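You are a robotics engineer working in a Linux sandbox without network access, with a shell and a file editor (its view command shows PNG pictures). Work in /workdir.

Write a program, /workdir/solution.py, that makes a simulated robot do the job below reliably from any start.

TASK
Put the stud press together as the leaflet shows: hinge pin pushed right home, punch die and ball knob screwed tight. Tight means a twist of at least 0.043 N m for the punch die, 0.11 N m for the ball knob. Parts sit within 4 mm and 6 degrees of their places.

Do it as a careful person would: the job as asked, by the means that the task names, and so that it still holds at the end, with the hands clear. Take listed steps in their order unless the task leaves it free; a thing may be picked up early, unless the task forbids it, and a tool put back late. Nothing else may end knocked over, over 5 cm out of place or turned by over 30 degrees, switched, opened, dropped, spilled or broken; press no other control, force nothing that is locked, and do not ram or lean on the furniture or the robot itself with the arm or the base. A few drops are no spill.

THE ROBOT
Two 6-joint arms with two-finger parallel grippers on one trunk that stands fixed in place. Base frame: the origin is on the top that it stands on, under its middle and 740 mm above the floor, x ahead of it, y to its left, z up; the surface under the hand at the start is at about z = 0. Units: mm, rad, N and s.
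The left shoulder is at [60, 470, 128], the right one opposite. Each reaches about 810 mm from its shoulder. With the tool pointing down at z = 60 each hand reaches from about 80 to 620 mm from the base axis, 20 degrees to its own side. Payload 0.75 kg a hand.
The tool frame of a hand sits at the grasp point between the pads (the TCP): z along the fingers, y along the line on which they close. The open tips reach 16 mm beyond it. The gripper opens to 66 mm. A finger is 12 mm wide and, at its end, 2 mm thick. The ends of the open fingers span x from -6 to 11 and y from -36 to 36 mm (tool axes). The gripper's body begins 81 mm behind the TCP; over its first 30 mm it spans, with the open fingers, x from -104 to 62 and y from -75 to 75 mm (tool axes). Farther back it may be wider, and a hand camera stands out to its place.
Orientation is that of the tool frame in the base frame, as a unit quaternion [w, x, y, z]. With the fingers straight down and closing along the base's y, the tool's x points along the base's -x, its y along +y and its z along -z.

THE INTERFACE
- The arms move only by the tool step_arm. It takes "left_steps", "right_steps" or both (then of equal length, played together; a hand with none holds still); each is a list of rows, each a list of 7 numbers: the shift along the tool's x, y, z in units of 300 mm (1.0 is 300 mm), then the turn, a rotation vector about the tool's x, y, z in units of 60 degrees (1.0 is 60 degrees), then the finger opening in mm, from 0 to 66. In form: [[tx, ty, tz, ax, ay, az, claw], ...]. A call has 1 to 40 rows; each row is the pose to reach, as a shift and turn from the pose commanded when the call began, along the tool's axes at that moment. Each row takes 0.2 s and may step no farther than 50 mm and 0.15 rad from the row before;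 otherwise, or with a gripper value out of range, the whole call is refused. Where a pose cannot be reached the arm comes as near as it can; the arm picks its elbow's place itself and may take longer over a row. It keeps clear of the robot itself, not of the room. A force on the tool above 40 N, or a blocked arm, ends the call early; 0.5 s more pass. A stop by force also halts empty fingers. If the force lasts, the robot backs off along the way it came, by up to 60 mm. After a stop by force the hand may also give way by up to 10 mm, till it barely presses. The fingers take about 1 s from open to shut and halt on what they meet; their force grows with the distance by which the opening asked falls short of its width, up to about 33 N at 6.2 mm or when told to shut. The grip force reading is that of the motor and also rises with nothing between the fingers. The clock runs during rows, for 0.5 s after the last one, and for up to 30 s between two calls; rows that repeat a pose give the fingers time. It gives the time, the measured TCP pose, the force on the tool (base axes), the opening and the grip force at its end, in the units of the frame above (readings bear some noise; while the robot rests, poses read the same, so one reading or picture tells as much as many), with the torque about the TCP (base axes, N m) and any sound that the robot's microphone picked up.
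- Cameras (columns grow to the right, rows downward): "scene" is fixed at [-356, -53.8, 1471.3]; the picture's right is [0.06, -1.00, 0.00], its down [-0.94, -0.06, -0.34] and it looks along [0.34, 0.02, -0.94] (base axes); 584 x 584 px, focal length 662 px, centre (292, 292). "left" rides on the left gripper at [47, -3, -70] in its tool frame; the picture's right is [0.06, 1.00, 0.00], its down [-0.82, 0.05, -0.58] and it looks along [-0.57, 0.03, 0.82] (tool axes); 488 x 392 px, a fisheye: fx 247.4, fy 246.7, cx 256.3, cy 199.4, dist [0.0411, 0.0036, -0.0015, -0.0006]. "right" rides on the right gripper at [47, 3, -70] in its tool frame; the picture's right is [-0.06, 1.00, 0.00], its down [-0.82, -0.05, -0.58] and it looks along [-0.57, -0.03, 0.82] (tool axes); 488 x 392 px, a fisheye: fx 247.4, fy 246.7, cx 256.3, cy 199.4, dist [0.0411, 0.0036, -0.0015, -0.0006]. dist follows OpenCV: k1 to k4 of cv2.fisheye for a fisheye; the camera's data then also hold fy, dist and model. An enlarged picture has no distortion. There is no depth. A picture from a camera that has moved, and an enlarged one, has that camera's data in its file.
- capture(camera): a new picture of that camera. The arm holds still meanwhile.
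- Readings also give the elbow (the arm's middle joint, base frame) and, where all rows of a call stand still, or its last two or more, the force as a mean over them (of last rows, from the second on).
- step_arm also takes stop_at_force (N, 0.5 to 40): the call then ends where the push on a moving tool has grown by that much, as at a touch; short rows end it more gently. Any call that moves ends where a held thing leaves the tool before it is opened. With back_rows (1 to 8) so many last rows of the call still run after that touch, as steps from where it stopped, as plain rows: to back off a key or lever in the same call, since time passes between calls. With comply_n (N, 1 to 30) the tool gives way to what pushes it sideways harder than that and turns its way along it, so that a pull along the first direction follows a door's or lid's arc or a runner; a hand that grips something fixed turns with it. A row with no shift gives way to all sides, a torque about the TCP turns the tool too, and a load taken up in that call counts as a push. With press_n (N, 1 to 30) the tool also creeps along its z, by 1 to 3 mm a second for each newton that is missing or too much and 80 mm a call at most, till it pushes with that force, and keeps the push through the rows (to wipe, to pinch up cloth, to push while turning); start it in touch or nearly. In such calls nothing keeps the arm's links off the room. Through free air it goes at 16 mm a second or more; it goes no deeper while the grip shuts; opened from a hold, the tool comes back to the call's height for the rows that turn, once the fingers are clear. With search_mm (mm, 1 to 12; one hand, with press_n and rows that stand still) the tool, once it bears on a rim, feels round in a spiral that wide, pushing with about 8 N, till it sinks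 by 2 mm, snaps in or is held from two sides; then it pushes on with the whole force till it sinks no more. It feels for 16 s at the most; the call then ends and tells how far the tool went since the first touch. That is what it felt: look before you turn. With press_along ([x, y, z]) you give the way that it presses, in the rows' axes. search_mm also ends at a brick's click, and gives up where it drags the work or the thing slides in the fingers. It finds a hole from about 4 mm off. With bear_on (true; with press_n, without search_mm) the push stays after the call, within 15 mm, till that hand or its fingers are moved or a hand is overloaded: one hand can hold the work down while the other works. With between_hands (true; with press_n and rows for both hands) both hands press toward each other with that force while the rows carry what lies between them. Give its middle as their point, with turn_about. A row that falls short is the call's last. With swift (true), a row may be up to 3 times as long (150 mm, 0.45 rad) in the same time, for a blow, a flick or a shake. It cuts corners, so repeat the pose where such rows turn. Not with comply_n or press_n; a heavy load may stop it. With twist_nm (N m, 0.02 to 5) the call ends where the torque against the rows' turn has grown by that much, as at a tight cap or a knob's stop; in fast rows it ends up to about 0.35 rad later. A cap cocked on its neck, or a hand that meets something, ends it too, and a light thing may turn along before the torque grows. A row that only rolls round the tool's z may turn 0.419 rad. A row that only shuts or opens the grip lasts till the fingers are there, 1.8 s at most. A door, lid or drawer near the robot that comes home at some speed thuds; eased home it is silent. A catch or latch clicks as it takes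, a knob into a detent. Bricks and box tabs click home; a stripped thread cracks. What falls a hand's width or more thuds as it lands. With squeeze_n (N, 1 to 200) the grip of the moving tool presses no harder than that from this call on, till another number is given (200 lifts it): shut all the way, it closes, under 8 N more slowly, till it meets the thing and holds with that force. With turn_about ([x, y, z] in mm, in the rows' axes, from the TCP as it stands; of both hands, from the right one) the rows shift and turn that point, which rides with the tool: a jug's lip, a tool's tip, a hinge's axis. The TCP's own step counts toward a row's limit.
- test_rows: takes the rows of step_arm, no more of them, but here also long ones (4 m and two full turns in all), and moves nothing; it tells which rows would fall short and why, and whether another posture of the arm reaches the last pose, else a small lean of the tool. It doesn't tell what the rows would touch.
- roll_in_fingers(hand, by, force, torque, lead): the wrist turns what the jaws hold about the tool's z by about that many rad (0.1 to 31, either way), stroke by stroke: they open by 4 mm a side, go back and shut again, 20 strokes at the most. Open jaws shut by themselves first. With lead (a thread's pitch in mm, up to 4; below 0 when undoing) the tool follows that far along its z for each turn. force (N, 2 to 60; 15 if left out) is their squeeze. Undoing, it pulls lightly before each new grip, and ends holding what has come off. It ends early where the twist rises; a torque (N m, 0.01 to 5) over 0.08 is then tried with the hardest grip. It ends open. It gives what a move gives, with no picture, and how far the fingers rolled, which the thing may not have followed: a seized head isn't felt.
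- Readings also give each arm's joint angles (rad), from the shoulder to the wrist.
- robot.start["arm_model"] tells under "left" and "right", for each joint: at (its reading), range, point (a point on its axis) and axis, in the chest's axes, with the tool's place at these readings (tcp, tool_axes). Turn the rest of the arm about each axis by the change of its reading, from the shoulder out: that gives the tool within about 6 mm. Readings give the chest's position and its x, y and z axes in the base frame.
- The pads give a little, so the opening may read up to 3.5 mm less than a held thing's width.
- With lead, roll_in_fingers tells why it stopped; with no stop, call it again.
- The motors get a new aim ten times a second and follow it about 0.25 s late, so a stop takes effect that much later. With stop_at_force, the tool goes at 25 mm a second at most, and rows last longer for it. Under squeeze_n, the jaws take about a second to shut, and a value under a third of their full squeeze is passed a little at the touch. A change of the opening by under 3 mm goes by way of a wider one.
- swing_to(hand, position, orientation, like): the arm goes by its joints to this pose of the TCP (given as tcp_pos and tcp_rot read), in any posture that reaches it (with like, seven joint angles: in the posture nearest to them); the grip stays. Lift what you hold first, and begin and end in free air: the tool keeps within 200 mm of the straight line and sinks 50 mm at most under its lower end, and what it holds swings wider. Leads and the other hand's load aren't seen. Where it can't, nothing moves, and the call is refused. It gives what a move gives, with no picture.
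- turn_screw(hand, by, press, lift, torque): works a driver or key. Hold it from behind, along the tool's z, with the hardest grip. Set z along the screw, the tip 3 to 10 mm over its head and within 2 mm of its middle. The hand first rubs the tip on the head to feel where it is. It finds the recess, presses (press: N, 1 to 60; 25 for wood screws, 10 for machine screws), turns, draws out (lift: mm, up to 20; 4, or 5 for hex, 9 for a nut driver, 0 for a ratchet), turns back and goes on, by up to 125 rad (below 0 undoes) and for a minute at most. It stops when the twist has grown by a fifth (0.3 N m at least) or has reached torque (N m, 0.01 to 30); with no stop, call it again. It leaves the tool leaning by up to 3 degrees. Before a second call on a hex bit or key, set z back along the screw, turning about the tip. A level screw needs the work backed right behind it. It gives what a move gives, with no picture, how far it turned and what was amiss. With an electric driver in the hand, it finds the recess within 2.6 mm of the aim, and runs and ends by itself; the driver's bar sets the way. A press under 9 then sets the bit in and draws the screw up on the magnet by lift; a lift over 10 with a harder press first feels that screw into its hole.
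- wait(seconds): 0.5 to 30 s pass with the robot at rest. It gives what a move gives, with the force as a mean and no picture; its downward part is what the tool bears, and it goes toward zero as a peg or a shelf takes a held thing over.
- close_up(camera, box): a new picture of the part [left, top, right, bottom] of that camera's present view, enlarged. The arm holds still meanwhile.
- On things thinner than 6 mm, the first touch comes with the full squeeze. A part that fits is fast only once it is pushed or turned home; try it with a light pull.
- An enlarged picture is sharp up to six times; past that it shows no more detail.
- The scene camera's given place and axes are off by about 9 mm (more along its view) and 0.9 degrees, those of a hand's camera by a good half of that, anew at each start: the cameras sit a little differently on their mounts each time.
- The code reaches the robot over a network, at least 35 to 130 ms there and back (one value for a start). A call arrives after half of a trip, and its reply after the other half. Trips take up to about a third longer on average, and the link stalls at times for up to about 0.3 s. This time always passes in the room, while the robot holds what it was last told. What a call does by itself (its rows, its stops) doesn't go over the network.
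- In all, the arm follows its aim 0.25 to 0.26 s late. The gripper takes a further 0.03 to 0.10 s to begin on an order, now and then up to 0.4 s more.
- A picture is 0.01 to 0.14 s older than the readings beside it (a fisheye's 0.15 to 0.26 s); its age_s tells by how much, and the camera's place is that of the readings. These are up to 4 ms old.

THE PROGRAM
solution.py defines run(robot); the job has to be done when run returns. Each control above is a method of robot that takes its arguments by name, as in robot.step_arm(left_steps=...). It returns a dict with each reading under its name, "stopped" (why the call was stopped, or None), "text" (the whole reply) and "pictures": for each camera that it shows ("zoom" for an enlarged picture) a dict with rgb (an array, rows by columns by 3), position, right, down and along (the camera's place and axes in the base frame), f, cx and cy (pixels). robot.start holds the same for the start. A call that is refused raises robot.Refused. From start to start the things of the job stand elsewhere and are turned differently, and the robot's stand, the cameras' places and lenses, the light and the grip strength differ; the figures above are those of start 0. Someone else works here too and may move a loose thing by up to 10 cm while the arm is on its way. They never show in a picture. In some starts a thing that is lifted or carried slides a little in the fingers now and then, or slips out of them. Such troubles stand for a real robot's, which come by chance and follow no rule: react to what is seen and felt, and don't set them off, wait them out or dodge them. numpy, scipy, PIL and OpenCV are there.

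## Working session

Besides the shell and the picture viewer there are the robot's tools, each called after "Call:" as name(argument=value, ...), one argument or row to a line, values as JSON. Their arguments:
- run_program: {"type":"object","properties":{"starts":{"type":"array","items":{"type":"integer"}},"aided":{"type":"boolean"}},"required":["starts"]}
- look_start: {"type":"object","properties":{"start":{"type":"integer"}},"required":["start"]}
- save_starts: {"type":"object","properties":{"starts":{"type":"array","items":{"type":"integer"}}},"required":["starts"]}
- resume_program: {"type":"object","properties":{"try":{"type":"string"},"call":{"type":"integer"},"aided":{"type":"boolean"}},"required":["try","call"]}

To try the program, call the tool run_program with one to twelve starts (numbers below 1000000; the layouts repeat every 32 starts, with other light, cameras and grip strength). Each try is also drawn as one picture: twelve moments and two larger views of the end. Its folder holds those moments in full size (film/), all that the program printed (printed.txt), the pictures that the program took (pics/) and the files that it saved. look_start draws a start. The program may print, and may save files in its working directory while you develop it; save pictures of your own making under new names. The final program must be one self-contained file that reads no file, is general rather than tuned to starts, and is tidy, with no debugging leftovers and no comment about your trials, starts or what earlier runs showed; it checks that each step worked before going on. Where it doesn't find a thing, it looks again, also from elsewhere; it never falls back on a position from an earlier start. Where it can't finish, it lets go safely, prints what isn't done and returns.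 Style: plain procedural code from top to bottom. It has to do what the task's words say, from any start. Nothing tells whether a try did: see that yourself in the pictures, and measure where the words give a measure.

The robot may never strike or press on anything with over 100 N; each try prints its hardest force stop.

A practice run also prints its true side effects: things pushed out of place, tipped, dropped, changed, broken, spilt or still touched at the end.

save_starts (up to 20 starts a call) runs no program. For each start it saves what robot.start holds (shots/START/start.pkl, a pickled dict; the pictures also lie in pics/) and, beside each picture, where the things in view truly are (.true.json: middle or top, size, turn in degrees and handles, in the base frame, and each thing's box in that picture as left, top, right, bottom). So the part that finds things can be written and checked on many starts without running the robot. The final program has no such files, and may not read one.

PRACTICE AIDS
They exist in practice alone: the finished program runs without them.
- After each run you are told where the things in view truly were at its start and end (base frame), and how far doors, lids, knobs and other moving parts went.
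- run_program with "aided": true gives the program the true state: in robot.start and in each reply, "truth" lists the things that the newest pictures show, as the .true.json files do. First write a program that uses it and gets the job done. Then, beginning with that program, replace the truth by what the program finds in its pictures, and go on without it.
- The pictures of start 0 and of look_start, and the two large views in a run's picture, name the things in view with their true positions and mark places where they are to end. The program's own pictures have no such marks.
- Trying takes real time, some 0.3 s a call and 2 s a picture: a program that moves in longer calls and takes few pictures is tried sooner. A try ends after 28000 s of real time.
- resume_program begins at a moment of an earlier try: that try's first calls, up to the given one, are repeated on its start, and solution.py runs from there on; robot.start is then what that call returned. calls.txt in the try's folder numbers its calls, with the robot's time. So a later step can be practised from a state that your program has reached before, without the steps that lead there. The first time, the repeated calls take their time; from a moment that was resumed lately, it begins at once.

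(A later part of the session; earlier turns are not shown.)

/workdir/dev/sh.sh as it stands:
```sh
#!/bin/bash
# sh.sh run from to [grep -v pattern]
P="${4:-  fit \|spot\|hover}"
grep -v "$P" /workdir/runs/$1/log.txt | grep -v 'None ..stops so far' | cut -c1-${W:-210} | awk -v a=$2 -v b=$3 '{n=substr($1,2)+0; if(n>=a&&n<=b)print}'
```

```bash
cd /workdir && cat src/j_frame.py; W=200 dev/sh.sh 049_start11 40 125; grep -H 'plan_frame' runs/049_start*/log.txt | awk -F: '{a[$1]=$0} END{for(k in a) print a[k]}' | sort
```

```text
# ---------------------------------------------------------------- setting the frame to rights

# The frame is too heavy to lift. It is slid to where both hands reach all of it, and turned about its pivot.
WORK_YAW, WORK_SPOT = -50 * DEG, np.array([180.0, 15.0, 0.0])
PIVOT = shift(-48, 0, 0)
SPANNER_PLAY = 51 * DEG
LOOSE = ("ram", "punch", "pin", "knob")


def footprint(yaws):
    """Points on the rim of the frame's foot, from its pivot, at each of the yaws."""
    rim = FRAME_OUTLINE["edges"][:, :3]
    return apply(turn(EZ, yaws) @ inv(PIVOT), rim[rim[:, 2] < 5][::3] * (1, 1, 0) + 6 * EZ).reshape(-1, 3)


def plan_frame():
    """Where the frame's pivot should go, by what angle to turn it there, and the loose parts in the way."""
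    here, yaw = (world["frame"] @ PIVOT)[:3, 3], azimuth(world["frame"][:3, 0])
    loose = [name for name in LOOSE if name in world]
    fixed = obstacles(["frame", "table", *loose])
    short, plans = wrap(WORK_YAW - yaw), []
    for angle in (short, short - 2 * np.pi * np.sign(short)):
        swept = footprint(yaw + np.linspace(0, angle, int(abs(angle) / 0.15) + 2))
        for spot_ in [here, *(WORK_SPOT + grid(50, 10))]:
            way = [footprint(yaw) + here + (spot_ - here) * share for share in (0.3, 0.6)]
            points = np.vstack([swept + spot_] + way)
            cost = 60 * ramp(distance_to(fixed, swept + spot_, 25).min(), 22, -8) ** 2 + 1.5 * abs(angle)
            cost += 8 * (norm(spot_ - WORK_SPOT) / 40) ** 2 + 0.05 * norm(spot_ - here) + 9 * (norm(spot_ - here) > 0)
            blocking = [name for name in loose
                        if distance_to(placed(MODELS[name]["solids"], world[name]), points, 20).min() < 16]
            plans.append((cost + 12 * len(blocking), spot_, angle, blocking, points))
    return min(plans, key=lambda plan_: plan_[0])[1:]


def refind_frame(hand, guess):
    """Finds the frame again near the guess, after it has moved."""
    guesses = guess @ PIVOT @ turn(EZ, np.arange(-32, 33, 8) * DEG) @ inv(PIVOT)
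    for _ in range(3):
        world["frame"] = guess
        go_to_best(hand, *viewpoints(hand, apply(guess, (-40, 0, 100)), (260, 320), (25, 55)), rest=2)
        del world["frame"]
        if search_frame(snap(hand), guesses, 40):
            return
    find_frame(hand)


def turn_frame(angle):
    """Turns the frame on the spot, with the open fingers as a spanner across its arm."""
    pivot = world["frame"] @ PIVOT
    hand = nearer_hand(pivot[:3, 3])
    roll = angle + np.sign(angle) * SPANNER_PLAY
    tools = pivot @ shift(0, 0, 147) @ turn(EZ, np.array([0, np.pi])) @ turn(EX, np.pi)
    ends = rough_joints(hand, tools)[:, 5, None] - [0, roll]
    tool = tools[go_to_best(hand, back(tools, 45), np.abs(ends).max(1), opening=66)]
    settle(hand, back(tool, 45), 2, 3)
    slide(hand, tool, 10)
    for part in np.linspace(0, roll, int(abs(roll) / 0.9) + 2)[1:]:
        sunk = tool[2, 3] + tool_pose(hand, arms[hand].goal)[2, 3] - tool_pose(hand)[2, 3]
        slide(hand, moved(tool, z=max(sunk - tool[2, 3], -10)) @ turn(EZ, -part), 15, lean=True)
    slide(hand, tool_pose(hand) @ turn(EZ, np.sign(angle) * (SPANNER_PLAY - 0.05)), 15)
    guess = standing(*tool_pose(hand)[:2, 3], 0, azimuth(pivot[:3, 0]) + angle) @ inv(PIVOT)
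    slide(hand, back(tool_pose(hand), 45), 10)
    refind_frame(hand, guess)
    park(hand)


def drag_frame(way):
    """Slides the frame by its anvil, low enough not to tip it."""
    tools = (world["frame"] @ SPINS[:, None] @ back(across(27, [-45, -55]), 9)).reshape(-1, 4, 4)
    costs = {}
    for hand in HANDS:
        costs[hand] = rate_poses(hand, approach(tools), surroundings(hand), 56, want=8, need=0.5)
        costs[hand] += rate_poses(hand, approach(moved(tools, *way)), surroundings(hand, ["frame"]), 56, need=3)
        costs[hand] += 0.2 * np.abs(tools[:, :3, 1] @ way)
    hand = min(HANDS, key=lambda side: costs[side].min())
    tool = tools[go_to_best(hand, back(tools, 45), costs[hand], opening=56)]
    arms[hand].wide, arms[hand].way_out = 56, back(tool, 45)
    settle(hand, back(tool, 45), 2.5, 2)
    reach_in(hand, tool)
    drive(hand, [], 0, rest=1, squeeze_n=200)
    start, force = tool_pose(hand), 10.0
    for _ in range(12):
        here = tool_pose(hand)
        left = way - (here - start)[:3, 3] * (1, 1, 0)
        if norm(left) < 6 or force > 30 or arms[hand].gap < 30:
            break
        ahead = moved(start, *way - left + unit(left) * min(norm(left) - 3, 10))
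        aim = pushing(hand, ahead, force * unit(left) + 4 * EZ, here[:3, 3])
        if drive(hand, np.linspace(arms[hand].goal, aim, 7)[1:], lean=True)["stopped"]:
            break
        force += 2.5 * (norm((tool_pose(hand) - here)[:3, 3]) < 5)
    gone = (tool_pose(hand) - start)[:3, 3] * (1, 1, 0)
    guess = moved(world["frame"] @ turn(EZ, 0.0075 * gone @ world["frame"][:3, 1]), *gone)
    let_go(hand)
    refind_frame(hand, guess)
    park(hand)


def can_take(name, frame):
    """Tells whether a loose part could be taken, if the frame stood so and the other parts were gone."""
    stand, world["frame"] = world["frame"], frame
    ways = [(hand, grasp) for grasp in PARTS[name].shifting for hand in HANDS]
    possible = any(rate_grasp(hand, name, world[name], grasp, LOOSE)[0] < 45 for hand, grasp in ways)
    world["frame"] = stand
    return possible


def set_frame():
    """Brings the frame to its working stand, after shifting the loose parts that it would hit or hem in."""
    passed = np.zeros((0, 3))
    for _ in range(10):
        spot_, angle, blocking, swept = plan_frame()
        way = spot_ - (world["frame"] @ PIVOT)[:3, 3]
        if norm(way) < 14 and abs(angle) < 7 * DEG:
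            break
        stand = standing(*spot_, azimuth(world["frame"][:3, 0]) + angle) @ inv(PIVOT)
        blocking += [name for name in LOOSE if name in world and not can_take(name, stand) and can_take(name, world["frame"])]
        if blocking:
            locate(blocking[0])
            if not restage(blocking[0], swept):
                make_room(blocking[0], swept)
            park_both()
            continue
        passed = np.vstack([passed, swept])
        if norm(way) > 14:
            drag_frame(way)
        else:
            turn_frame(np.clip(angle, -1.8, 1.8))
    for hand in HANDS[::-1]:
        study_frame(hand, 1)
        park(hand)
    for name in ("die tray", "lever tray"):
        if distance_to(placed(MODELS[name]["solids"], world[name]), passed, 20).min(initial=20) < 14:
            look_closely(name, world[name])
[45 156s] >> seek right ['lever tray', 'lever', 'knob'] [130, -210, 0]
[52 187s] left offs [-0.2, 0.1, 0.4, 2.7, 0.1, -1.3] mount [2.2, 1.2, 2.8, 0.2, -0.2, -0.0] frame err [2.5, 2.6, 0.4] [(0.85, 1.1), (0.76, 1.1), (0.92, 3.3), (0.7, 1.2), (0.86, 0.5), (0.94, 0.4), (0.7
[52 187s] right offs [0.1, 0.6, 0.1, 0.8, -1.8, -2.0] mount [0.6, 2.5, -1.3, 0.4, -0.1, -0.1] frame err [2.5, 2.6, 0.4] [(0.92, 0.3), (0.83, 1.8), (0.87, 2.7), (0.93, 0.5), (0.83, 1.0), (0.87, 1.2)]
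[52 187s] CHECKPOINT seen call 52 real 324 cpu 37
[52 187s] >> set_frame
[52 187s]  plan_frame [[170.0, 65.0, 0.0], 130.63, []]
[52 187s]  >> drag_frame [-86.5, 11.3, 0.0]
[71 222s]      > step_arm {} stopped in row 6 (left hand): the held thing left the tool; the commanded pose is now the measured one []
[71 222s]   >> let_go left
[76 230s]   search_frame [True, 0.95, [194.4, 45.0], -176.77]
[77 234s]  plan_frame [[170.0, 65.0, 0.0], 126.77, []]
[77 234s]  >> drag_frame [-24.4, 20.0, 0.0]
[91 260s]   >> let_go left
[96 269s]   search_frame [True, 0.93, [178.2, 56.1], 178.74]
[97 273s]  plan_frame [[178.2, 56.1, 0.0], -228.74, []]
[97 273s]  >> turn_frame -1.8
[106 298s]   search_frame [True, 0.81, [184.9, 54.3], 76.96]
[107 303s]  plan_frame [[180.0, 65.0, 0.0], -126.96, []]
[107 303s]  >> turn_frame -1.8
[117 327s]   search_frame [True, 0.8, [185.2, 54.2], -25.71]
[118 330s]  plan_frame [[180.0, 65.0, 0.0], -24.29, []]
[118 330s]  >> turn_frame -0.42
runs/049_start1/log.txt:[130 341s]  plan_frame [[192.3, 5.6, 0.0], 1.03, []]
runs/049_start10/log.txt:[71 212s]  plan_frame [[187.9, 1.9, 0.0], -1.19, []]
runs/049_start11/log.txt:[127 357s]  plan_frame [[187.3, 58.1, 0.0], -0.17, []]
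runs/049_start12/log.txt:[91 260s]  plan_frame [[183.8, 37.1, 0.0], 1.1, []]
runs/049_start13/log.txt:[89 264s]  plan_frame [[195.0, -1.7, 0.0], -1.54, []]
runs/049_start15/log.txt:[60 166s]  plan_frame [[205.7, 25.3, 0.0], 1.7, []]
runs/049_start2/log.txt:[123 335s]  plan_frame [[224.1, 9.2, 0.0], 0.13, []]
runs/049_start4/log.txt:[70 217s]  plan_frame [[160.0, -9.1, 0.0], -2.73, []]
runs/049_start6/log.txt:[63 206s]  plan_frame [[185.9, -0.9, 0.0], -0.95, []]
runs/049_start7/log.txt:[94 260s]  plan_frame [[184.1, 10.5, 0.0], 0.34, []]
runs/049_start8/log.txt:[122 321s]  plan_frame [[174.9, 9.2, 0.0], 0.14, []]
runs/049_start9/log.txt:[80 208s]  plan_frame [[156.9, 2.8, 0.0], -6.5, []]
```

```bash
cd /workdir && cat src/b_arm.py src/e_things.py
```

```text
# ---------------------------------------------------------------- the arms and their errors

SHOULDER = {"left": np.array([60.0, 470.0, 128.0]), "right": np.array([60.0, -470.0, 128.0])}
JOINT_SIGN = {"left": np.array([-1, 1, 1, -1, 1, -1.0]), "right": np.ones(6)}
UPPER_ARM, FOREARM, HAND_LENGTH, CRANK = 305.9, 299.9, 199.8, 0.1961
JOINT_LOW = np.array([-2.4, -1.7, 0.55, -2.95, 0.2, -2.95])
JOINT_HIGH = np.array([2.4, 1.15, 2.95, 2.95, 2.12, 2.95])
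STIFFNESS = np.array([65.0, 265.0, 227.0, 32.0, 55.0, 10.4])  # N m / rad

# From shoulder to TCP: (turns or slides, axis, joint, fixed value, how far off it may be).
CHAIN = [(0, 0, None, 0, 1.0), (0, 1, None, 0, 1.0), (0, 2, None, 0, 1.0),
         (1, 0, None, 0, 0.003), (1, 1, None, 0, 0.003), (1, 2, 0, 0, 0.03),
         (1, 0, None, 0, 0.002), (1, 1, 1, CRANK, 0.02), (0, 2, None, UPPER_ARM, 1.0),
         (1, 0, None, 0, 0.002), (1, 1, 2, -CRANK, 0.02), (0, 2, None, FOREARM, 1.0),
         (1, 2, 3, 0, 0.05), (1, 0, None, 0, 0.002), (1, 1, 4, 0, 0.04),
         (1, 0, None, 0, 0.002), (1, 2, 5, 0, 0.05), (0, 2, None, HAND_LENGTH, 0.3)]
JOINT_LINKS = [i for i, link in enumerate(CHAIN) if link[2] is not None]
MOUNT_DOUBT = [5.0] * 3 + [0.008] * 3
ARM_DOUBT = np.array([link[4] for link in CHAIN] + MOUNT_DOUBT)


def chain_pose(hand, q, errors):
    """The TCP at motor angles q, and its nudge for a unit of each error."""
    R, p = np.eye(3), SHOULDER[hand]
    axes, points = [], []
    for (turns, axis, joint, value, _), error in zip(CHAIN, errors):
        value = value + error + (0 if joint is None else q[joint])
        axes.append(R[:, axis])
        points.append(p)
        if turns:
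            R = R @ rotation(np.eye(3)[axis] * value)
        else:
            p = p + R[:, axis] * value
    axes = np.array(axes)
    turning = np.array([[link[0]] for link in CHAIN])
    moves = np.where(turning, np.cross(axes, p - np.array(points)), axes)
    return pose(R, p), np.hstack([moves, axes * turning]).T


def arm_points(hand, q):
    """Elbow, wrist and TCP pose of the ideal arm, for one posture or an array of them."""
    q = np.moveaxis(q, -1, 0)
    T = turn(EZ, q[0])
    elbow = SHOULDER[hand] + (T @ turn(EY, q[1] + CRANK))[..., :3, 2] * UPPER_ARM
    T = T @ turn(EY, q[1] + q[2])
    wrist = elbow + T[..., :3, 2] * FOREARM
    T = T @ turn(EZ, q[3]) @ turn(EY, q[4]) @ turn(EZ, q[5])
    return elbow, wrist, pose(T[..., :3, :3], wrist + T[..., :3, 2] * HAND_LENGTH)


def ideal_pose(hand, q):
    return arm_points(hand, q)[2]


def ideal_joints(hand, T):
    """The ideal arm's angles for T, with the elbow up; a straight arm where T is too far."""
    d = T[..., :3, 3] - HAND_LENGTH * T[..., :3, 2] - SHOULDER[hand]
    far = np.clip(norm(d), 30, UPPER_ARM + FOREARM - 0.01)
    rise = np.arctan2(norm(d[..., :2]), d[..., 2])
    upper = rise - np.arccos((UPPER_ARM ** 2 + far ** 2 - FOREARM ** 2) / (2 * UPPER_ARM * far))
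    fore = rise + np.arccos((FOREARM ** 2 + far ** 2 - UPPER_ARM ** 2) / (2 * FOREARM * far))
    M = turn(EY, -fore) @ turn(EZ, -azimuth(d)) @ T
    return np.stack([azimuth(d), upper - CRANK, fore - upper + CRANK,
                     np.arctan2(M[..., 1, 2], M[..., 0, 2]), np.arccos(np.clip(M[..., 2, 2], -1, 1)),
                     np.arctan2(M[..., 2, 1], -M[..., 2, 0])], -1)


def joint_room(hand, q):
    """How far each posture is from the ends of the joints' ranges and from above the shoulder."""
    wrist = arm_points(hand, q)[1] - SHOULDER[hand]
    out = np.sum(wrist * heading(q[..., 0]), -1)
    return np.minimum(np.minimum(q - JOINT_LOW, JOINT_HIGH - q).min(-1), (out - 110) / 300)


arms = {hand: SimpleNamespace(errors=np.zeros(len(ARM_DOUBT)), play=np.zeros(6), drag=np.full(6, 0.9),
                              opening=66.0, wide=0, halted=False, held=None, way_out=None, greens=[]) for hand in HANDS}


def tool_pose(hand, q=None):
    """Where the TCP truly is, by what is known of the arm's errors."""
    return chain_pose(hand, arms[hand].q if q is None else q, arms[hand].errors)[0]


def rough_joints(hand, T):
    """Motor angles for T, or an array of poses, to about a millimetre."""
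    return ideal_joints(hand, T) - arms[hand].errors[JOINT_LINKS]


def exact_joints(hand, T):
    q = rough_joints(hand, T)
    for _ in range(2):
        reached, rates = chain_pose(hand, q, arms[hand].errors)
        q = q + np.clip(np.linalg.lstsq(rates[:, JOINT_LINKS], offset(reached, T), rcond=1e-6)[0], -0.1, 0.1)
    return q


def motor_angles(hand, reply):
    """The motor angles that agree best with the rounded readings of joints and TCP."""
    q = np.delete(reply[hand + "_joint angles"], 2) * JOINT_SIGN[hand]
    read = pose(Rotation.from_quat(np.roll(reply[hand + "_tcp_rot"], -1)).as_matrix(), reply[hand + "_tcp_pos"])
    reached, rates = chain_pose(hand, q, np.zeros(len(CHAIN)))
    weight = 1 / np.array([0.1] * 3 + [6e-4] * 3 + [3e-4] * 6)
    A, b = np.vstack([rates[:, JOINT_LINKS], np.eye(6)]), np.append(offset(reached, read), np.zeros(6))
    return q + np.linalg.lstsq(A * weight[:, None], b * weight, rcond=None)[0]


# ---------------------------------------------------------------- the things and the room

# The frame's axes: x to its front, y to its left, z up the ram's axis from the table.
SIDEWAYS = aimed(-EY, EX)
ANVIL_TOP, HEAD_BOTTOM, HEAD_TOP = 35.1, 99.9, 149.7
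HINGE = np.array([-53.6, 0.0, 198.3])
FRAME_MIDDLE = shift(-35, 0, 0)
CHEEK = [(-38, 148), arc(HINGE[0], HINGE[2], 12.9, 3, 177, 15), (-69.4, 148)]
FRAME = [prism([arc(37, 34, 18, 0, 90, 15), arc(-107, 34, 18, 90, 180, 15), arc(-107, -34, 18, 180, 270, 15),
                arc(37, -34, 18, 270, 360, 15)], 1.8, 15.4, bevel=2),
         prism([(-119.2, 12), (-48.9, 12), (-72, 35.8), (-74, 43.8), arc(-58, 92.1, 16, 180, 100, 20), (-16.3, 114),
                (-16.3, 149.4), arc(-81, 119.4, 30, 90, 175, 17)], -15.1, 15.1, SIDEWAYS, 1),
         rod(18.8, HEAD_BOTTOM, HEAD_TOP, bevel=0.6),
         prism(CHEEK, 5.4, 15.3, SIDEWAYS, 0.5), prism(CHEEK, -15.3, -5.4, SIDEWAYS, 0.5)]
FRAME_OUTLINE = shape(FRAME, 4, tint=blue)
FRAME_HOLES = [(5.4, shift(0, 0, ANVIL_TOP)), (8.4, shift(0, 0, HEAD_TOP)), (8.4, aimed(-EZ, EX, HEAD_BOTTOM * EZ))]
FRAME_HOLES += [(4.1, aimed(side * EY, EX, HINGE + side * 15.3 * EY)) for side in (-1, 1)]

# A round part's z is its axis, with the end that is low or goes in first at 0; the knob's 0 is its middle.
# Its `colours` each reach up to a height on that axis.
# The lever's origin is its eye; its x points to the bend and its y to the side to which it bends.
STUD = aimed(heading(30 * DEG), EZ, (186.3, 62.7, 0))
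LEVER = [arc(0, 0, 10.1, 90, 270, 15), (80.8, -10), (189.8, 56.6), (182.8, 68.8), (75.1, 10)]


def tray(x, y):
    """The floor and the rim of a tray with these half sizes."""
    rims = [((-x, -y), (4.5 - x, y)), ((x - 4.5, -y), (x, y)), ((-x, -y), (x, 4.5 - y)), ((-x, y - 4.5), (x, y))]
    return [block((-x, -y, 0), (x, y, 6))] + [block((*a, 0), (*b, 11)) for a, b in rims]


MODELS = {
    "frame": shape(FRAME + [rod(17.8, 15, ANVIL_TOP)], 2.5, FRAME_HOLES, inner=True),
    "cup": shape([rod(5, 0, 16, bevel=1.2), rod(11, 15, 28.8, bevel=0.8)], 1.5, inner=True, colours=[(brass, 99)]),
    "spring": shape([rod(11.1, 0, 30, bevel=1.2)], 1.5, [(8.8, shift(0, 0, 28.8)), (8.8, aimed(-EZ, EX, 1.2 * EZ))],
                    colours=[(grey, 99)]),
    "ram": shape([rod(8, 0, 88.5, bevel=0.8), rod(13.6, 87.7, 95.8, bevel=0.6)], 2, inner=True, colours=[(grey, 99)]),
    "punch": shape([rod(2.95, 1.2, 10, bevel=0.3), rod(2.1, 0.5, 2), rod(7.55, 9, 28.2, bevel=0.2), rod(5.8, 20, 30.2)], 1.2,
                   inner=True, colours=[(brass, 99)]),
    "pin": shape([rod(3.9, 0, 41, bevel=2), rod(7.85, 38.6, 56.2, bevel=0.6)], 1.5, inner=True,
                 colours=[(shiny, 38), (dark, 99)]),
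    "knob": shape([rod(16.6, -16.6, 16.6, bevel=16.59), rod(13, -10, 10), rod(8, -14, 14)], 1.5,
                  [(4.4, aimed(-EZ, EX, -14.4 * EZ))], ball=(16.6, 14.4), colours=[(red, 99)]),
    "lever": shape([prism(LEVER, -5, 5), rod(3.85, -1, 12, STUD, 1, 30)], 1.5,
                   [(4.2, shift(0, 0, 5)), (4.2, aimed(-EZ, EX, -5 * EZ))], inner=True, colours=[(grey, 99)]),
    "die tray": shape(tray(112.5, 80) + [block((-40, -60, 6), (80, 60, 46)), block((-95, -20, 6), (-65, 20, 14)),
                                        rod(7.5, 46, 58, shift(-15, -35, 0), 0.8)], 5,
                      [(8.4, shift(55, 35, 46)), (4.4, shift(55, -35, 46)), (7.9, shift(-80, 0, 14))], inner=True),
    "lever tray": shape(tray(140, 95) + [block((x - 5, -62, 6), (x + 5, 62, 18)) for x in (-50, 80)]
                        + [rod(3, 6, 18, shift(-92, 55, 0))], 6, inner=True),
    "leaflet": shape([prism([(0, 0), (193, 0), (147, 267), (140, 267)], -210, 210, SIDEWAYS)], 5,
                     tint=white),
}

TABLE = [block((-900, -1200, -300), (1200, 1200, 0))]
ROOM = [block((-900, 600, 0), (1200, 1200, 1500)), block((660, -1200, 0), (1200, 1200, 1500)),
        rod(48, 0, 130), rod(38, 0, 1500), block((-120, -34, 0), (0, 34, 1500))]
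ROOM += [rod(radius, 0, height, standing(*SHOULDER[hand][:2])) for hand in HANDS
         for radius, height in ((112, 25), (70, 170))]

# Until they are found, these things count as filling all the room that they may take.
UNSEEN = {"frame": [block((40, -150, 0), (350, 170, 215))], "die tray": [block((-100, 0, 0), (350, 420, 105))],
          "lever tray": [block((-100, -400, 0), (350, 0, 45))],
          "leaflet": [prism([(285, 0), (600, 0), (600, 270), (430, 270)], -360, 360, SIDEWAYS)]}

# Where each part belongs, in the frame's axes and in the leaflet's order. The lever rests on the ram.
LEVER_PLACE = shift(*HINGE) @ SIDEWAYS @ turn(EZ, -1.1 * DEG)
PLACES = {"cup": shift(0, 0, ANVIL_TOP - 15), "spring": shift(0, 0, HEAD_TOP), "ram": shift(0, 0, 92),
          "punch": aimed(-EZ, EX, 100.5 * EZ), "lever": LEVER_PLACE, "pin": aimed(EY, EX, HINGE - 23.3 * EY),
          "knob": LEVER_PLACE @ STUD @ shift(0, 0, 15)}

# The poses of the things that are known, the last poses of those that have gone, and the parts on the frame.
world, mislaid, mounted = {}, {}, []


def note_frame(T):
    """Notes the frame's pose, and with it those of the parts on it."""
    world.update({name: T @ PLACES[name] for name in mounted}, frame=T)


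def place_of(name):
    return world["frame"] @ PLACES[name]


def forget(name):
    """Notes that a thing is no longer where it was."""
    if name in world:
        mislaid[name] = world.pop(name)
    if name in mounted:
        mounted.remove(name)


def obstacles(skip=(), unseen=True):
    """The solids of the room and of the things on the table."""
    solids = ROOM + TABLE * ("table" not in skip)
    solids += [solid for name in UNSEEN if unseen and name not in world for solid in UNSEEN[name]]
    return solids + [solid for name, T in world.items() if name not in skip for solid in placed(MODELS[name]["solids"], T)]


# How far the middle of the fingers lies beside the TCP.
PAD_X = 2.5

# The hand's body as tapered rods in the tool's axes: two ends and two radii each.
BODY = [((-8, -62, -80), (-8, 62, -80), 15, 15), ((8, -62, -80), (8, 62, -80), 15, 15),
        ((0, -42, -108), (0, 42, -108), 27, 27), ((0, 0, -125), (0, 0, -200), 36, 42),
        ((25, 0, -89), (51, 0, -87), 7, 14), ((-42, 0, -128), (-84, 0, -122), 18, 31)]


def hand_balls(opening):
    """Balls that fill the hand, in the tool's axes: middle and radius."""
    fingers = [((PAD_X + 3.8 * x, side * (opening / 2 + 1.2), 14), (PAD_X + 17 * x, side * (opening / 2 + 17), -55), 2, 10)
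               for side in (-1, 1) for x in (-1, 0, 1)]
    balls = []
    for a, b, ra, rb in BODY + fingers:
        count = int(norm(np.subtract(a, b)) / (0.6 * (ra + rb))) + 2
        balls.append(np.linspace((*a, ra), (*b, rb), count))
    return np.vstack(balls)


def finger_solids(gap):
    """The two fingers, a little enlarged, in the tool's axes."""
    return [block((-6.5 - 0.28 * up, gap / 2 - 0.5, 17 - up), (6.5 + 0.28 * up, gap / 2 + 3 + 0.4 * up, 25 - up), T)
            for up in (8, 16, 24, 32, 40, 48, 56, 64, 72, 80) for T in standing(PAD_X, 0, 0, np.array([0, np.pi]))]


def limb_solid(a, b, radius):
    T = aimed(np.subtract(b, a), (0.3, 0.5, 0.7), a)
    return rod(radius, -0.85 * radius, norm(np.subtract(b, a)) + 0.85 * radius, T, 0.3 * radius)


def arm_solids(hand, skip=()):
    """The arm where it stands, with what it holds."""
    arm = arms[hand]
    elbow, wrist, _ = arm_points(hand, arm.q + arm.errors[JOINT_LINKS])
    solids = [limb_solid(a, b, (ra + 2 * rb) / 3) for a, b, ra, rb in BODY] + finger_solids(arm.gap)
    if arm.held and arm.held not in skip:
        solids += placed(MODELS[arm.held]["solids"], arm.grip)
    return placed(solids, tool_pose(hand)) + [limb_solid(SHOULDER[hand], elbow, 42), limb_solid(elbow, wrist, 42)]


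def other(hand):
    return HANDS[1 - HANDS.index(hand)]


def surroundings(hand, skip=()):
    return obstacles(skip) + ([] if other(hand) in skip else arm_solids(other(hand), skip))


def clearance(hand, q, solids, opening=None, load=None):
    """How far the arm keeps from the solids in each posture, up to 30 mm.

    `load` is the name of a held thing and its pose in the tool's axes.
    """
    elbow, wrist, T = arm_points(hand, np.atleast_2d(q) + arms[hand].errors[JOINT_LINKS])
    balls = hand_balls(arms[hand].opening if opening is None else opening)
    if load:
        rim = MODELS[load[0]]["edges"][:, :3]
        balls = np.vstack([balls, np.pad(apply(load[1], rim[::len(rim) // 60 + 1]), ((0, 0), (0, 1)))])
    share = np.linspace(0, 1, 8)[:, None]
    links = [elbow[:, None] + (wrist - elbow)[:, None] * share,
             elbow[:, None] + (SHOULDER[hand] - elbow)[:, None] * share[1:4]]
    points = np.concatenate([apply(T, balls[:, :3])] + links, 1)
    radii = np.append(balls[:, 3], [42.0] * 11)
    gaps = np.zeros(points.shape[:2])
    for group, far in ((radii <= 10, 40), (radii > 10, 72)):
        gaps[:, group] = distance_to(solids, points[:, group].reshape(-1, 3), far).reshape(len(T), -1)
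    return np.minimum((gaps - radii).min(1), 30)
```

```bash
cd /workdir; echo "--- 10"; W=200 dev/sh.sh 049_start10 250 275 'spot\|hover'; echo "--- 6"; W=220 dev/sh.sh 049_start6 445 490 'spot\|hover'; echo "--- 13"; W=220 dev/sh.sh 049_start13 335 385 'hover'
```

```text
--- 10
[251 539s]       fit frame [250] 0.65 moved [2.8, 3.0, -2.0, -0.0, 0.0, 0.0]
[251 539s]       fit frame [251] 0.65 moved [0.8, -1.9, 1.0, -0.0, -0.1, 0.0]
[251 539s]       fit punch [250, 251] 0.58 moved [-0.7, -0.4, 0.0, 4.0, -3.0, 0.0]
[251 539s]       fit punch [250, 251] 0.58 moved [-1.0, -0.2, -0.1, 4.5, -3.1, 0.1]
[251 539s]  gauge punch aside 0.7 gap 12.5 tilt 5.1 lag [-0.1 -0.2 -0.3] fingers 13.6
[257 545s]       fit frame [256] 0.43 moved [0.7, 0.1, -0.3, 0.0, 0.0, 0.0]
[257 545s]       fit frame [257] 0.71 moved [1.3, -1.8, 0.7, 0.0, -0.2, -0.0]
[257 545s]       fit punch [256, 257] 0.59 moved [-0.1, -0.0, 0.0, 0.3, -0.1, 0.0]
[257 545s]       fit punch [256, 257] 0.59 moved [-0.2, 0.0, 0.0, 0.4, 0.0, 0.0]
[257 545s]  gauge punch aside 0.2 gap 13.8 tilt 0.2 lag [-0.2 -0.   0. ] fingers 13.6
[259 551s]       fit ram [259] 0.42 moved [0.1, 0.4, -1.8, 0.0, 0.0, -0.1]
[259 551s]  !!! SETBACK the ram is not where it was whole>fit_punch>last_look>_sb
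[259 551s] >> clear_hands
[262 557s]  >> put_down left
[267 568s]        fit frame [267] 0.97 moved [1.8, 0.2, -1.1, -0.1, 0.0, 0.0]
[267 568s]        fit punch [267] 0.55 moved [-1.4, -1.4, 0.2, 0.2, -0.3, -0.0]
[267 568s]        fit punch [267] 0.56 moved [-1.3, -1.3, 0.0, 0.7, -0.8, 0.0]
[267 568s]   gauge punch aside 1.8 gap -126.2 tilt 0.2 lag [-0.2 -0.   0.1] fingers 13.6
[271 573s]   >> let_go left
--- 6
[446 938s]  thread_in pin aside 1.5 gap 28.4 tilt 0.3 lag [0.2 1.1 0.4] fingers 14.6
[447 945s]  work_pin_in pin aside 5.5 gap 12.8 tilt 1.8 lag [-1.4 -0.9 -1.5] fingers 14.6
[448 952s]  work_pin_in pin aside 4.3 gap 1.4 tilt 1.2 lag [-2.3 -5.  -1.1] fingers 14.6
[448 952s]  >> let_go left
[451 957s]  >> let_go right
[454 961s]  >> locate lever
[459 974s]        fit frame [457] 0.78 moved [-1.1, -0.7, -0.5, -0.0, 0.1, -0.0]
[459 974s]        fit frame [459] 0.82 moved [-0.4, -0.6, 0.8, -0.0, -0.0, -0.0]
[459 974s]        fit lever [457, 459] 0.4 moved [0.8, 6.6, -2.7, 3.4, -3.8, 0.9]
[459 974s]   inspect ['lever', False, [[245.7, -65.6, 231.1], 'z', [-0.76, -0.65, -0.0], 'aside 3.4 gap 1.0 tilt 2.2', 'TRUE [244.0, -71.0, 229.0] in frame [41.9, -4.5, 229.0] yaw 38.0 tilt 61']]
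[463 982s]        fit lever [461, 463] 0.85 moved [-2.1, -2.0, -3.2, -0.7, -1.7, -3.7]
[463 982s]   look_closely ['lever', True, [[237.9, -70.8, 230.5], 'z', [-0.8, -0.6, -0.02], 'aside 0.7 gap -2.2 tilt 5.8', 'TRUE [244.0, -71.0, 229.0] in frame [41.9, -4.5, 229.0] yaw 38.0 tilt 61']]
[463 982s]  !!! SETBACK the lever does not sit right whole>fit_lever>confirm>_sb
[463 982s] >> clear_hands
[468 995s] search_frame [True, 0.88, [186.0, -0.8], -49.73]
[468 995s] >> locate lever
[473 1006s]       fit frame [471] 0.84 moved [-0.2, 0.2, 0.1, -0.0, 0.1, 0.1]
[473 1006s]       fit frame [473] 0.87 moved [1.1, 3.3, 1.1, 0.1, -0.1, 0.1]
[473 1006s]       fit lever [471, 473] 0.51 moved [-1.2, 2.0, -1.9, -2.8, 1.3, -2.1]
[473 1006s]  inspect ['lever', True, [[240.0, -67.0, 226.9], 'z', [-0.79, -0.62, 0.05], 'aside 2.3 gap -2.0 tilt 3.8', 'TRUE [244.0, -71.0, 229.0] in frame [41.9, -4.5, 229.0] yaw 38.0 tilt 61']]
[473 1006s] CHECKPOINT lever call 473 real 1587 cpu 89
[473 1006s] >> locate pin
[478 1017s]       fit frame [476] 0.83 moved [0.3, 1.9, 1.1, 0.0, -0.1, 0.1]
[478 1017s]       fit frame [478] 0.63 moved [1.7, 0.8, 0.9, -0.2, -0.1, 0.1]
[478 1017s]       fit pin [476, 478] 0.74 moved [2.2, -0.5, -0.7, 0.1, -0.1, 1.0]
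[478 1017s]       fit pin [476, 478] 0.73 moved [-2.4, -4.3, -0.6, 0.0, -0.1, 1.0]
[478 1017s]  inspect ['pin', True, [[188.4, 7.0, 197.7], 'z', [0.75, 0.66, 0.0], 'aside 1.9 gap 1.4 tilt 1.0', 'TRUE [190.0, 7.0, 198.0] in frame [-52.4, 5.9, 198.0] yaw 129.0 tilt 91']]
[478 1017s] >> fit_pin
[483 1028s]  >> locate pin
[488 1046s]        fit frame [485] 0.86 moved [0.2, 1.7, -0.1, 0.2, -0.0, 0.2]
[488 1046s]        fit frame [488] 0.67 moved [0.8, 0.6, -0.7, 0.1, -0.0, 0.2]
[488 1046s]        fit pin [485, 488] 0.62 moved [1.2, -0.8, -0.5, 0.9, -1.1, 1.3]
[488 1046s]   inspect ['pin', True, [[187.3, 6.8, 198.5], 'z', [0.75, 0.66, 0.02], 'aside 1.5 gap 0.4 tilt 1.9', 'TRUE [189.0, 7.0, 199.0] in frame [-53.1, 5.1, 199.0] yaw 130.0 tilt 91']]
[488 1046s] CHECKPOINT pin call 488 real 1627 cpu 91
[488 1046s] >> locate knob
--- 13
[337 779s]        fit frame [335] 0.83 moved [2.4, 0.4, -0.3, -0.2, 0.1, -0.0]
[337 779s]        fit frame [337] 0.78 moved [1.6, 2.8, -0.1, 0.1, 0.3, 0.0]
[337 779s]        fit punch [335, 337] 0.66 moved [-0.7, -0.3, -0.0, 2.0, -1.3, -0.5]
[337 779s]   inspect ['punch', True, [[226.2, -36.9, 85.1], 'z', [0.02, 0.04, -1.0], 'aside 0.8 gap 0.0 tilt 2.4', 'TRUE [227.0, -37.0, 85.0] in frame [0.4, 0.4, 85.0] yaw -110.0 tilt 0']]
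[337 779s] CHECKPOINT punch call 337 real 1290 cpu 85
[337 779s] >> locate lever
[342 790s]       fit lever [340, 342] 0.81 moved [-0.1, 0.7, 0.2, 0.0, -0.1, -0.0]
[342 790s]  look_closely ['lever', True, [[182.1, -215.7, 23.8], 'z', [-0.0, 0.0, 1.0], '', 'TRUE [181.0, -218.0, 23.0] in frame [104.1, -154.9, 23.0] yaw -72.0 tilt 90']]
[342 790s] >> fit_lever
[342 790s]  >> locate pin
[347 800s]        fit pin [345, 347] 0.72 moved [2.5, 0.9, 0.8, 0.4, 3.7, 0.6]
[347 800s]   look_closely ['pin', True, [[255.0, 154.4, 15.2], 'z', [0.37, 0.93, 0.03], '', 'TRUE [254.0, 151.0, 14.0] in frame [-121.3, 146.3, 14.0] yaw 158.0 tilt 90']]
[347 800s]  choose_grasp ['pin', inf, '']
[347 800s]  >> restage pin
[347 800s]   >> take left pin
[349 808s]         fit pin [349] 0.7 moved [0.5, -2.2, -0.6, 0.0, -0.0, -2.9]
[356 816s]    !!! SETBACK the fingers missed the pin whole>fit_lever>stage>restage>take>_sb
[356 816s] >> clear_hands
[362 830s] search_frame [True, 0.82, [195.2, -0.2], -47.98]
[362 830s] >> locate lever
[367 841s]       fit lever [365, 367] 0.8 moved [0.3, -0.0, 0.3, 0.0, -0.2, -0.0]
[367 841s]  look_closely ['lever', True, [[182.4, -215.7, 23.9], 'z', [-0.0, 0.0, 1.0], '', 'TRUE [181.0, -218.0, 23.0] in frame [104.1, -154.9, 23.0] yaw -72.0 tilt 90']]
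[367 841s] >> fit_lever
[367 841s]  >> locate pin
[372 856s]        fit pin [370, 372] 0.38 moved [5.5, 6.8, -4.3, 10.6, -4.8, 4.5]
[372 856s]   look_closely ['pin', False, [[256.9, 151.6, 14.6], 'z', [0.42, 0.91, 0.03], '', 'TRUE [257.0, 158.0, 14.0] in frame [-124.5, 153.2, 14.0] yaw 170.0 tilt 90']]
[376 864s]        fit pin [374, 376] 0.44 moved [7.6, 6.2, -2.1, 9.3, -7.6, 5.3]
[376 864s]   look_closely ['pin', False, [[256.9, 151.6, 14.6], 'z', [0.42, 0.91, 0.03], '', 'TRUE [257.0, 158.0, 14.0] in frame [-124.5, 153.2, 14.0] yaw 170.0 tilt 90']]
[376 864s]   >> seek left ['pin'] [244.8, 125.4, 0.0]
[382 877s]         fit die tray [380] 0.76 moved [0.7, 0.0, 0.4, -0.0, -0.1, 0.1]
[382 877s]    still_there ['die tray', True]
[382 877s]    still_there ['lever tray', True]
[382 877s]    still_there ['lever', True]
[382 877s]    still_there ['knob', True]
[382 877s]         fit pin [378, 380] 0.64 moved [-1.3, -1.3, 2.7, -0.9, 4.6, -3.4]
[382 877s]         fit pin [378, 380] 0.39 moved [-1.2, 0.3, -5.0, 9.5, -0.1, -2.9]
[382 877s]         fit pin [378] 0.38 moved [1.9, -1.2, 0.7, 1.7, -0.7, -2.2]
[382 877s]         fit pin [378] 0.34 moved [-0.6, -2.9, -0.0, 3.5, 1.6, -1.9]
[382 877s]         fit pin [378, 382] 0.44 moved [-4.7, -0.2, -4.3, -4.5, 11.7, -1.1]
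[382 877s]    spot ('pin', [(0.15, 0.64, [259.0, 160.0, 15.0]), (0.07, 0.44, [226.0, 144.0, 15.0])])
```

```bash
cd /workdir && echo "--- 13"; W=220 dev/sh.sh 049_start13 490 535 'hover'; echo "--- 2"; W=220 dev/sh.sh 049_start2 215 275 'hover\|  fit '; echo; W=200 dev/sh.sh 049_start2 680 822
```

```text
--- 13
[491 1105s]  >> locate pin
[495 1114s]        fit frame [493] 0.83 moved [-0.2, 0.9, 0.4, 0.2, -0.2, 0.0]
[495 1114s]        fit frame [495] 0.67 moved [1.0, 1.5, 1.1, -0.0, 0.1, 0.1]
[495 1114s]        fit pin [493, 495] 0.78 moved [0.3, 0.4, 0.6, 0.4, -0.4, -0.6]
[495 1114s]   inspect ['pin', True, [[196.1, 7.7, 199.2], 'z', [0.75, 0.66, 0.01], 'aside 0.6 gap 0.5 tilt 0.8', 'TRUE [195.0, 5.0, 199.0] in frame [-52.2, 4.8, 199.0] yaw 131.0 tilt 91']]
[495 1114s] CHECKPOINT pin call 495 real 1707 cpu 116
[495 1114s] >> locate knob
[500 1128s]       fit knob [498, 500] 0.68 moved [0.1, -0.3, -0.4, -0.0, 0.0, -0.2]
[500 1128s]  find_hole None
[500 1128s]  find_hole None
[500 1128s]  look_closely ['knob', True, [[-13.7, -173.9, 14.5], 'z', [0.0, -0.0, 1.0], '', 'TRUE [-15.0, -174.0, 16.0] in frame [-59.7, -271.1, 16.0] yaw 77.0 tilt 0']]
[500 1128s] >> fit_knob
[500 1128s]  choose_grasp ['knob', 15.85, [0.0, 50, 'tool z', [-0.0, 0.0, -1.0]]]
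[500 1128s]  >> take right knob
[502 1132s]        fit knob [502] 0.0 moved [-0.0, -0.0, -0.0, 0.0, -0.0, -0.0]
[502 1132s]   !!! SETBACK the knob is not where it was whole>fit_knob>fetch>take>last_look>_sb
[502 1132s] >> clear_hands
[507 1142s] search_frame [False, '', '', '']
[509 1145s] search_frame [True, 0.86, [195.5, -0.3], -47.84]
[509 1145s] >> locate knob
[514 1158s]       fit knob [512, 514] 0.03 moved [-2.6, -5.2, 0.1, 0.0, -0.0, -0.2]
[514 1158s]  look_closely ['knob', False, [[-13.7, -173.9, 14.5], 'z', [0.0, -0.0, 1.0], '', 'TRUE [-11.0, -261.0, 16.0] in frame [7.6, -326.3, 16.0] yaw 77.0 tilt 0']]
[518 1164s]       fit knob [516, 518] 0.07 moved [-5.4, 5.0, 0.6, -0.0, -0.0, 0.2]
[518 1164s]  look_closely ['knob', False, [[-13.7, -173.9, 14.5], 'z', [0.0, -0.0, 1.0], '', 'TRUE [-11.0, -261.0, 16.0] in frame [7.6, -326.3, 16.0] yaw 77.0 tilt 0']]
[518 1164s]  >> seek right ['knob'] [-13.7, -173.9, 0.0]
[524 1181s]   still_there ['die tray', True]
[524 1181s]   still_there ['lever tray', True]
[524 1181s]        fit knob [522, 520] 0.78 moved [0.8, 0.1, -0.1, -0.0, -0.0, -0.2]
[524 1181s]   spot ('knob', [(0.47, 0.78, [-10.0, -260.0, 15.0])])
[528 1192s]        fit knob [526, 528] 0.7 moved [-0.2, 0.3, -0.1, 0.0, 0.0, 0.2]
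[528 1192s]   find_hole None
[528 1192s]   find_hole None
[528 1192s]   look_closely ['knob', True, [[-9.8, -260.1, 14.8], 'z', [-0.0, 0.0, 1.0], '', 'TRUE [-11.0, -261.0, 16.0] in frame [7.6, -326.3, 16.0] yaw 77.0 tilt 0']]
[529 1195s] >> fit_knob
[529 1195s]  choose_grasp ['knob', 14.39, [0.0, 50, 'tool z', [0.0, -0.0, -1.0]]]
[529 1195s]  >> take right knob
[533 1201s]        fit knob [533] 0.75 moved [-0.0, -0.2, -0.0, 0.0, -0.0, -0.0]
--- 2
[218 533s]   inspect ['spring', True, [[255.1, -30.4, 163.9], 'z', [0.01, 0.0, 1.0], 'aside 2.8 gap -0.7 tilt 0.8', 'TRUE [245.0, -28.0, 165.0] in frame [0.6, -1.8, 165.0] yaw 94.0 tilt 0']]
[218 533s] CHECKPOINT spring call 218 real 811 cpu 77
[218 533s] >> locate ram
[222 544s]  look_closely ['ram', True, [[37.2, 87.1, 47.9], 'z', [-0.0, -0.0, 1.0], '', 'TRUE [27.0, 89.0, 48.0] in frame [-230.8, -89.5, 48.0] yaw 13.0 tilt 0']]
[222 544s] >> fit_ram
[222 544s]  choose_grasp ['ram', 1.28, [0.0, 44, 'tool z', [0.2, -0.4, -0.9]]]
[222 544s]  >> take left ram
[232 560s]  take [25.8, 33.0]
[233 562s]  !!! SETBACK the ram slipped out of the left hand whole>fit_ram>fetch>lift>slide>drive>send>_sb
[233 562s] >> clear_hands
[238 571s] search_frame [True, 0.7, [224.2, 8.8], -50.13]
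[238 571s] >> locate ram
[238 571s]  >> seek left ['ram'] [36.4, 88.3, 0.0]
[244 582s]   still_there ['die tray', True]
[244 582s]   still_there ['lever tray', True]
[244 582s]   still_there ['punch', True]
[244 582s]   still_there ['lever', True]
[244 582s]   still_there ['pin', True]
[244 582s]   still_there ['knob', True]
[244 582s]   spot ('ram', [(0.48, 0.85, [38.0, 89.0, 48.0]), (0.22, 0.46, [82.0, 180.0, 20.0])])
[248 596s]   look_closely ['ram', True, [[37.3, 88.7, 48.6], 'z', [0.0, 0.0, 1.0], '', 'TRUE [28.0, 90.0, 48.0] in frame [-230.9, -88.1, 48.0] yaw 15.0 tilt 0']]
[249 599s] >> fit_ram
[249 599s]  choose_grasp ['ram', 1.28, [0.0, 44, 'tool z', [-0.3, -0.4, -0.9]]]
[249 599s]  >> take left ram
[255 608s]  take [25.8, 32.9]
[256 610s]  >> bring left 108
[259 626s]  >> thread_in left 87.7 4.5 [[255.0, -28.0, 193.7], 50]
[261 626s]   gauge ram aside 6.3 gap 108.3 tilt 3.8 lag [-0.6  2.6 -0.4] fingers 25.8
[268 632s]   gauge ram aside 3.7 gap 97.4 tilt 3.9 lag [-0.3  0.5 -1.1] fingers 25.8
[275 638s]   gauge ram aside 4.4 gap 99.4 tilt 4.3 lag [-0.4  0.1 -0.3] fingers 25.8

[681 1402s]   gauge knob aside 1.4 gap 12.3 tilt 0.5 lag [-0.  -0.4  0.4] fingers 29.6
[693 1418s]   gauge knob aside 1.9 gap 14.5 tilt 0.7 lag [ 0.4 -1.2  1.4] fingers 29.6
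[700 1432s]   gauge knob aside 0.3 gap 6.9 tilt 0.4 lag [-1.8  0.7 -1.6] fingers 29.4
[700 1432s]   gap_seen 6.93
[700 1432s]  thread_in knob aside 1.0 gap 5.7 tilt 0.4 lag [-1.8  0.7 -1.6] fingers 29.4
[700 1432s]  >> screw_home right 24 0.14 1.0 56
[701 1445s]   roll ['right', 5.12, 'q5', 2.69, 'T', -0.13, 'gap', 29.2, 18.2, 'tcp', [152.5, -7.2, 269.1]]
[704 1451s]   roll ['right', -4.43, 'q5', -1.74, 'T', 0.07, 'gap', 46.2, 0.0, 'tcp', [151.6, -8.3, 270.0]]
[708 1464s]   roll ['right', 4.44, 'q5', 2.69, 'T', -0.14, 'gap', 29.4, 19.0, 'tcp', [153.8, -4.9, 268.4]]
[711 1470s]   roll ['right', -4.43, 'q5', -1.73, 'T', 0.07, 'gap', 46.4, 0.1, 'tcp', [153.3, -4.4, 269.3]]
[716 1483s]   roll ['right', 4.43, 'q5', 2.69, 'T', -0.14, 'gap', 29.2, 18.8, 'tcp', [151.9, -6.6, 268.1]]
[719 1489s]   roll ['right', -4.43, 'q5', -1.73, 'T', 0.07, 'gap', 46.2, 0.0, 'tcp', [151.3, -6.2, 269.0]]
[724 1507s]   roll ['right', 4.43, 'q5', 2.69, 'T', -0.07, 'gap', 29.2, 18.9, 'tcp', [151.6, -6.1, 266.5]]
[727 1512s]   roll ['right', -4.45, 'q5', -1.72, 'T', 0.03, 'gap', 46.2, 0.1, 'tcp', [151.0, -7.2, 265.9]]
[732 1526s]   roll ['right', 4.43, 'q5', 2.7, 'T', -0.14, 'gap', 29.2, 18.2, 'tcp', [150.8, -6.4, 267.7]]
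[735 1532s]   roll ['right', -4.45, 'q5', -1.73, 'T', 0.09, 'gap', 46.2, 0.1, 'tcp', [149.5, -6.1, 270.7]]
[738 1546s]   roll ['right', 4.45, 'q5', 2.68, 'T', -0.1, 'gap', 29.8, 19.2, 'tcp', [151.4, -4.6, 266.4]]
[741 1552s]   roll ['right', -4.41, 'q5', -1.74, 'T', 0.07, 'gap', 45.8, 0.1, 'tcp', [151.5, -2.5, 267.0]]
[746 1566s]   roll ['right', 4.44, 'q5', 2.69, 'T', -0.17, 'gap', 29.6, 18.6, 'tcp', [149.7, -7.5, 267.1]]
[749 1572s]   roll ['right', -4.44, 'q5', -1.73, 'T', 0.09, 'gap', 45.6, 0.1, 'tcp', [148.9, -8.2, 268.2]]
[754 1589s]   roll ['right', 4.43, 'q5', 2.69, 'T', -0.09, 'gap', 29.8, 18.4, 'tcp', [150.1, -5.8, 265.7]]
[757 1594s]   roll ['right', -4.43, 'q5', -1.73, 'T', 0.09, 'gap', 46.0, 0.0, 'tcp', [149.8, -6.2, 263.5]]
[761 1604s]      > step_arm {'twist_nm': 0.14} stopped in row 19 (right hand): the torque grew by the amount asked; the commanded pose is now the measured one []
[761 1604s]   roll ['right', 4.44, 'q5', 0.23, 'T', 0.08, 'gap', 29.6, 16.9, 'tcp', [149.3, -6.0, 267.1]]
[764 1609s]   roll ['right', -1.95, 'q5', -1.73, 'T', 0.12, 'gap', 45.6, 0.0, 'tcp', [149.8, -8.0, 275.7]]
[768 1614s]   !!! SETBACK there is nothing to turn between the fingers whole>fit_knob>screw_home>_sb
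[768 1614s] >> clear_hands
[775 1637s] search_frame [True, 0.8, [223.7, 8.8], -49.59]
[775 1637s] >> locate knob
[780 1646s]  inspect ['knob', True, [[352.8, -140.0, 265.0], 'z', [0.57, -0.67, 0.48], 'aside 2.0 gap 2.0 tilt 0.0', 'TRUE [346.0, -136.0, 265.0] in frame [148.3, 3.6, 265.0] yaw -133.0 tilt 61']]
[780 1646s] >> fit_knob
[787 1654s]  >> screw_home right 24 0.14 1.0 56
[788 1655s]   roll ['right', -0.0, 'q5', -1.72, 'T', -0.05, 'gap', 46.2, 0.1, 'tcp', [152.0, 4.4, 265.7]]
[790 1658s]      > step_arm {'twist_nm': 0.14} stopped in row 3 (right hand): the torque grew by the amount asked; the commanded pose is now the measured one []
[790 1658s]   roll ['right', 4.42, 'q5', -1.54, 'T', 0.15, 'gap', 29.6, 17.4, 'tcp', [150.3, 4.6, 267.0]]
[793 1663s]   roll ['right', -0.18, 'q5', -1.72, 'T', 0.11, 'gap', 46.4, 0.0, 'tcp', [146.6, 1.8, 277.9]]
[798 1669s]      > step_arm {'twist_nm': 0.14} stopped in row 3 (right hand): the torque grew by the amount asked; the commanded pose is now the measured one []
[798 1669s]   roll ['right', 4.42, 'q5', -1.51, 'T', 0.09, 'gap', 29.8, 18.6, 'tcp', [152.4, 2.8, 264.9]]
[801 1675s]  >> locate knob
[805 1680s]   inspect ['knob', True, [[351.2, -141.7, 265.5], 'z', [0.57, -0.67, 0.48], 'aside 0.6 gap 2.4 tilt 0.0', 'TRUE [342.0, -138.0, 265.0] in frame [147.2, -0.7, 265.0] yaw -134.0 tilt 61']]
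[805 1680s] CHECKPOINT knob call 805 real 2527 cpu 141
[805 1680s] >> locate pin
[810 1691s]  inspect ['pin', True, [[225.3, 17.6, 199.1], 'z', [0.76, 0.65, 0.01], 'aside 0.5 gap 1.5 tilt 0.7', 'TRUE [216.0, 18.0, 199.0] in frame [-53.2, 6.5, 199.0] yaw 131.0 tilt 90']]
[810 1691s] >> fit_pin
[814 1703s]  >> locate pin
[818 1715s]   inspect ['pin', True, [[224.1, 16.8, 199.3], 'z', [0.74, 0.67, 0.03], 'aside 0.8 gap 0.0 tilt 2.5', 'TRUE [215.0, 17.0, 199.0] in frame [-53.1, 5.1, 199.0] yaw 131.0 tilt 90']]
[818 1715s] >> clear_hands
[821 1724s] END ['cup', 'spring', 'ram', 'punch', 'lever', 'knob', 'pin'] real 2565 cpu 143
[822 1724s]     cup TRUE [245.0, -26.0, 35.0] in frame [-0.9, -0.5, 35.0] yaw -38.0 tilt 0
[822 1724s]     spring TRUE [245.0, -27.0, 165.0] in frame [-0.2, -1.1, 165.0] yaw 43.0 tilt 0
[822 1724s]     ram TRUE [245.0, -26.0, 140.0] in frame [-0.9, -0.5, 140.0] yaw 70.0 tilt 0
[822 1724s]     punch TRUE [245.0, -26.0, 85.0] in frame [-0.9, -0.5, 85.0] yaw -172.0 tilt 0
[822 1724s]     lever TRUE [273.0, -57.0, 229.0] in frame [40.8, 0.3, 229.0] yaw 41.0 tilt 61
[822 1724s]     pin TRUE [215.0, 17.0, 199.0] in frame [-53.1, 5.1, 199.0] yaw 131.0 tilt 90
[822 1724s]     knob TRUE [343.0, -138.0, 265.0] in frame [147.9, 0.0, 265.0] yaw -133.0 tilt 61
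```

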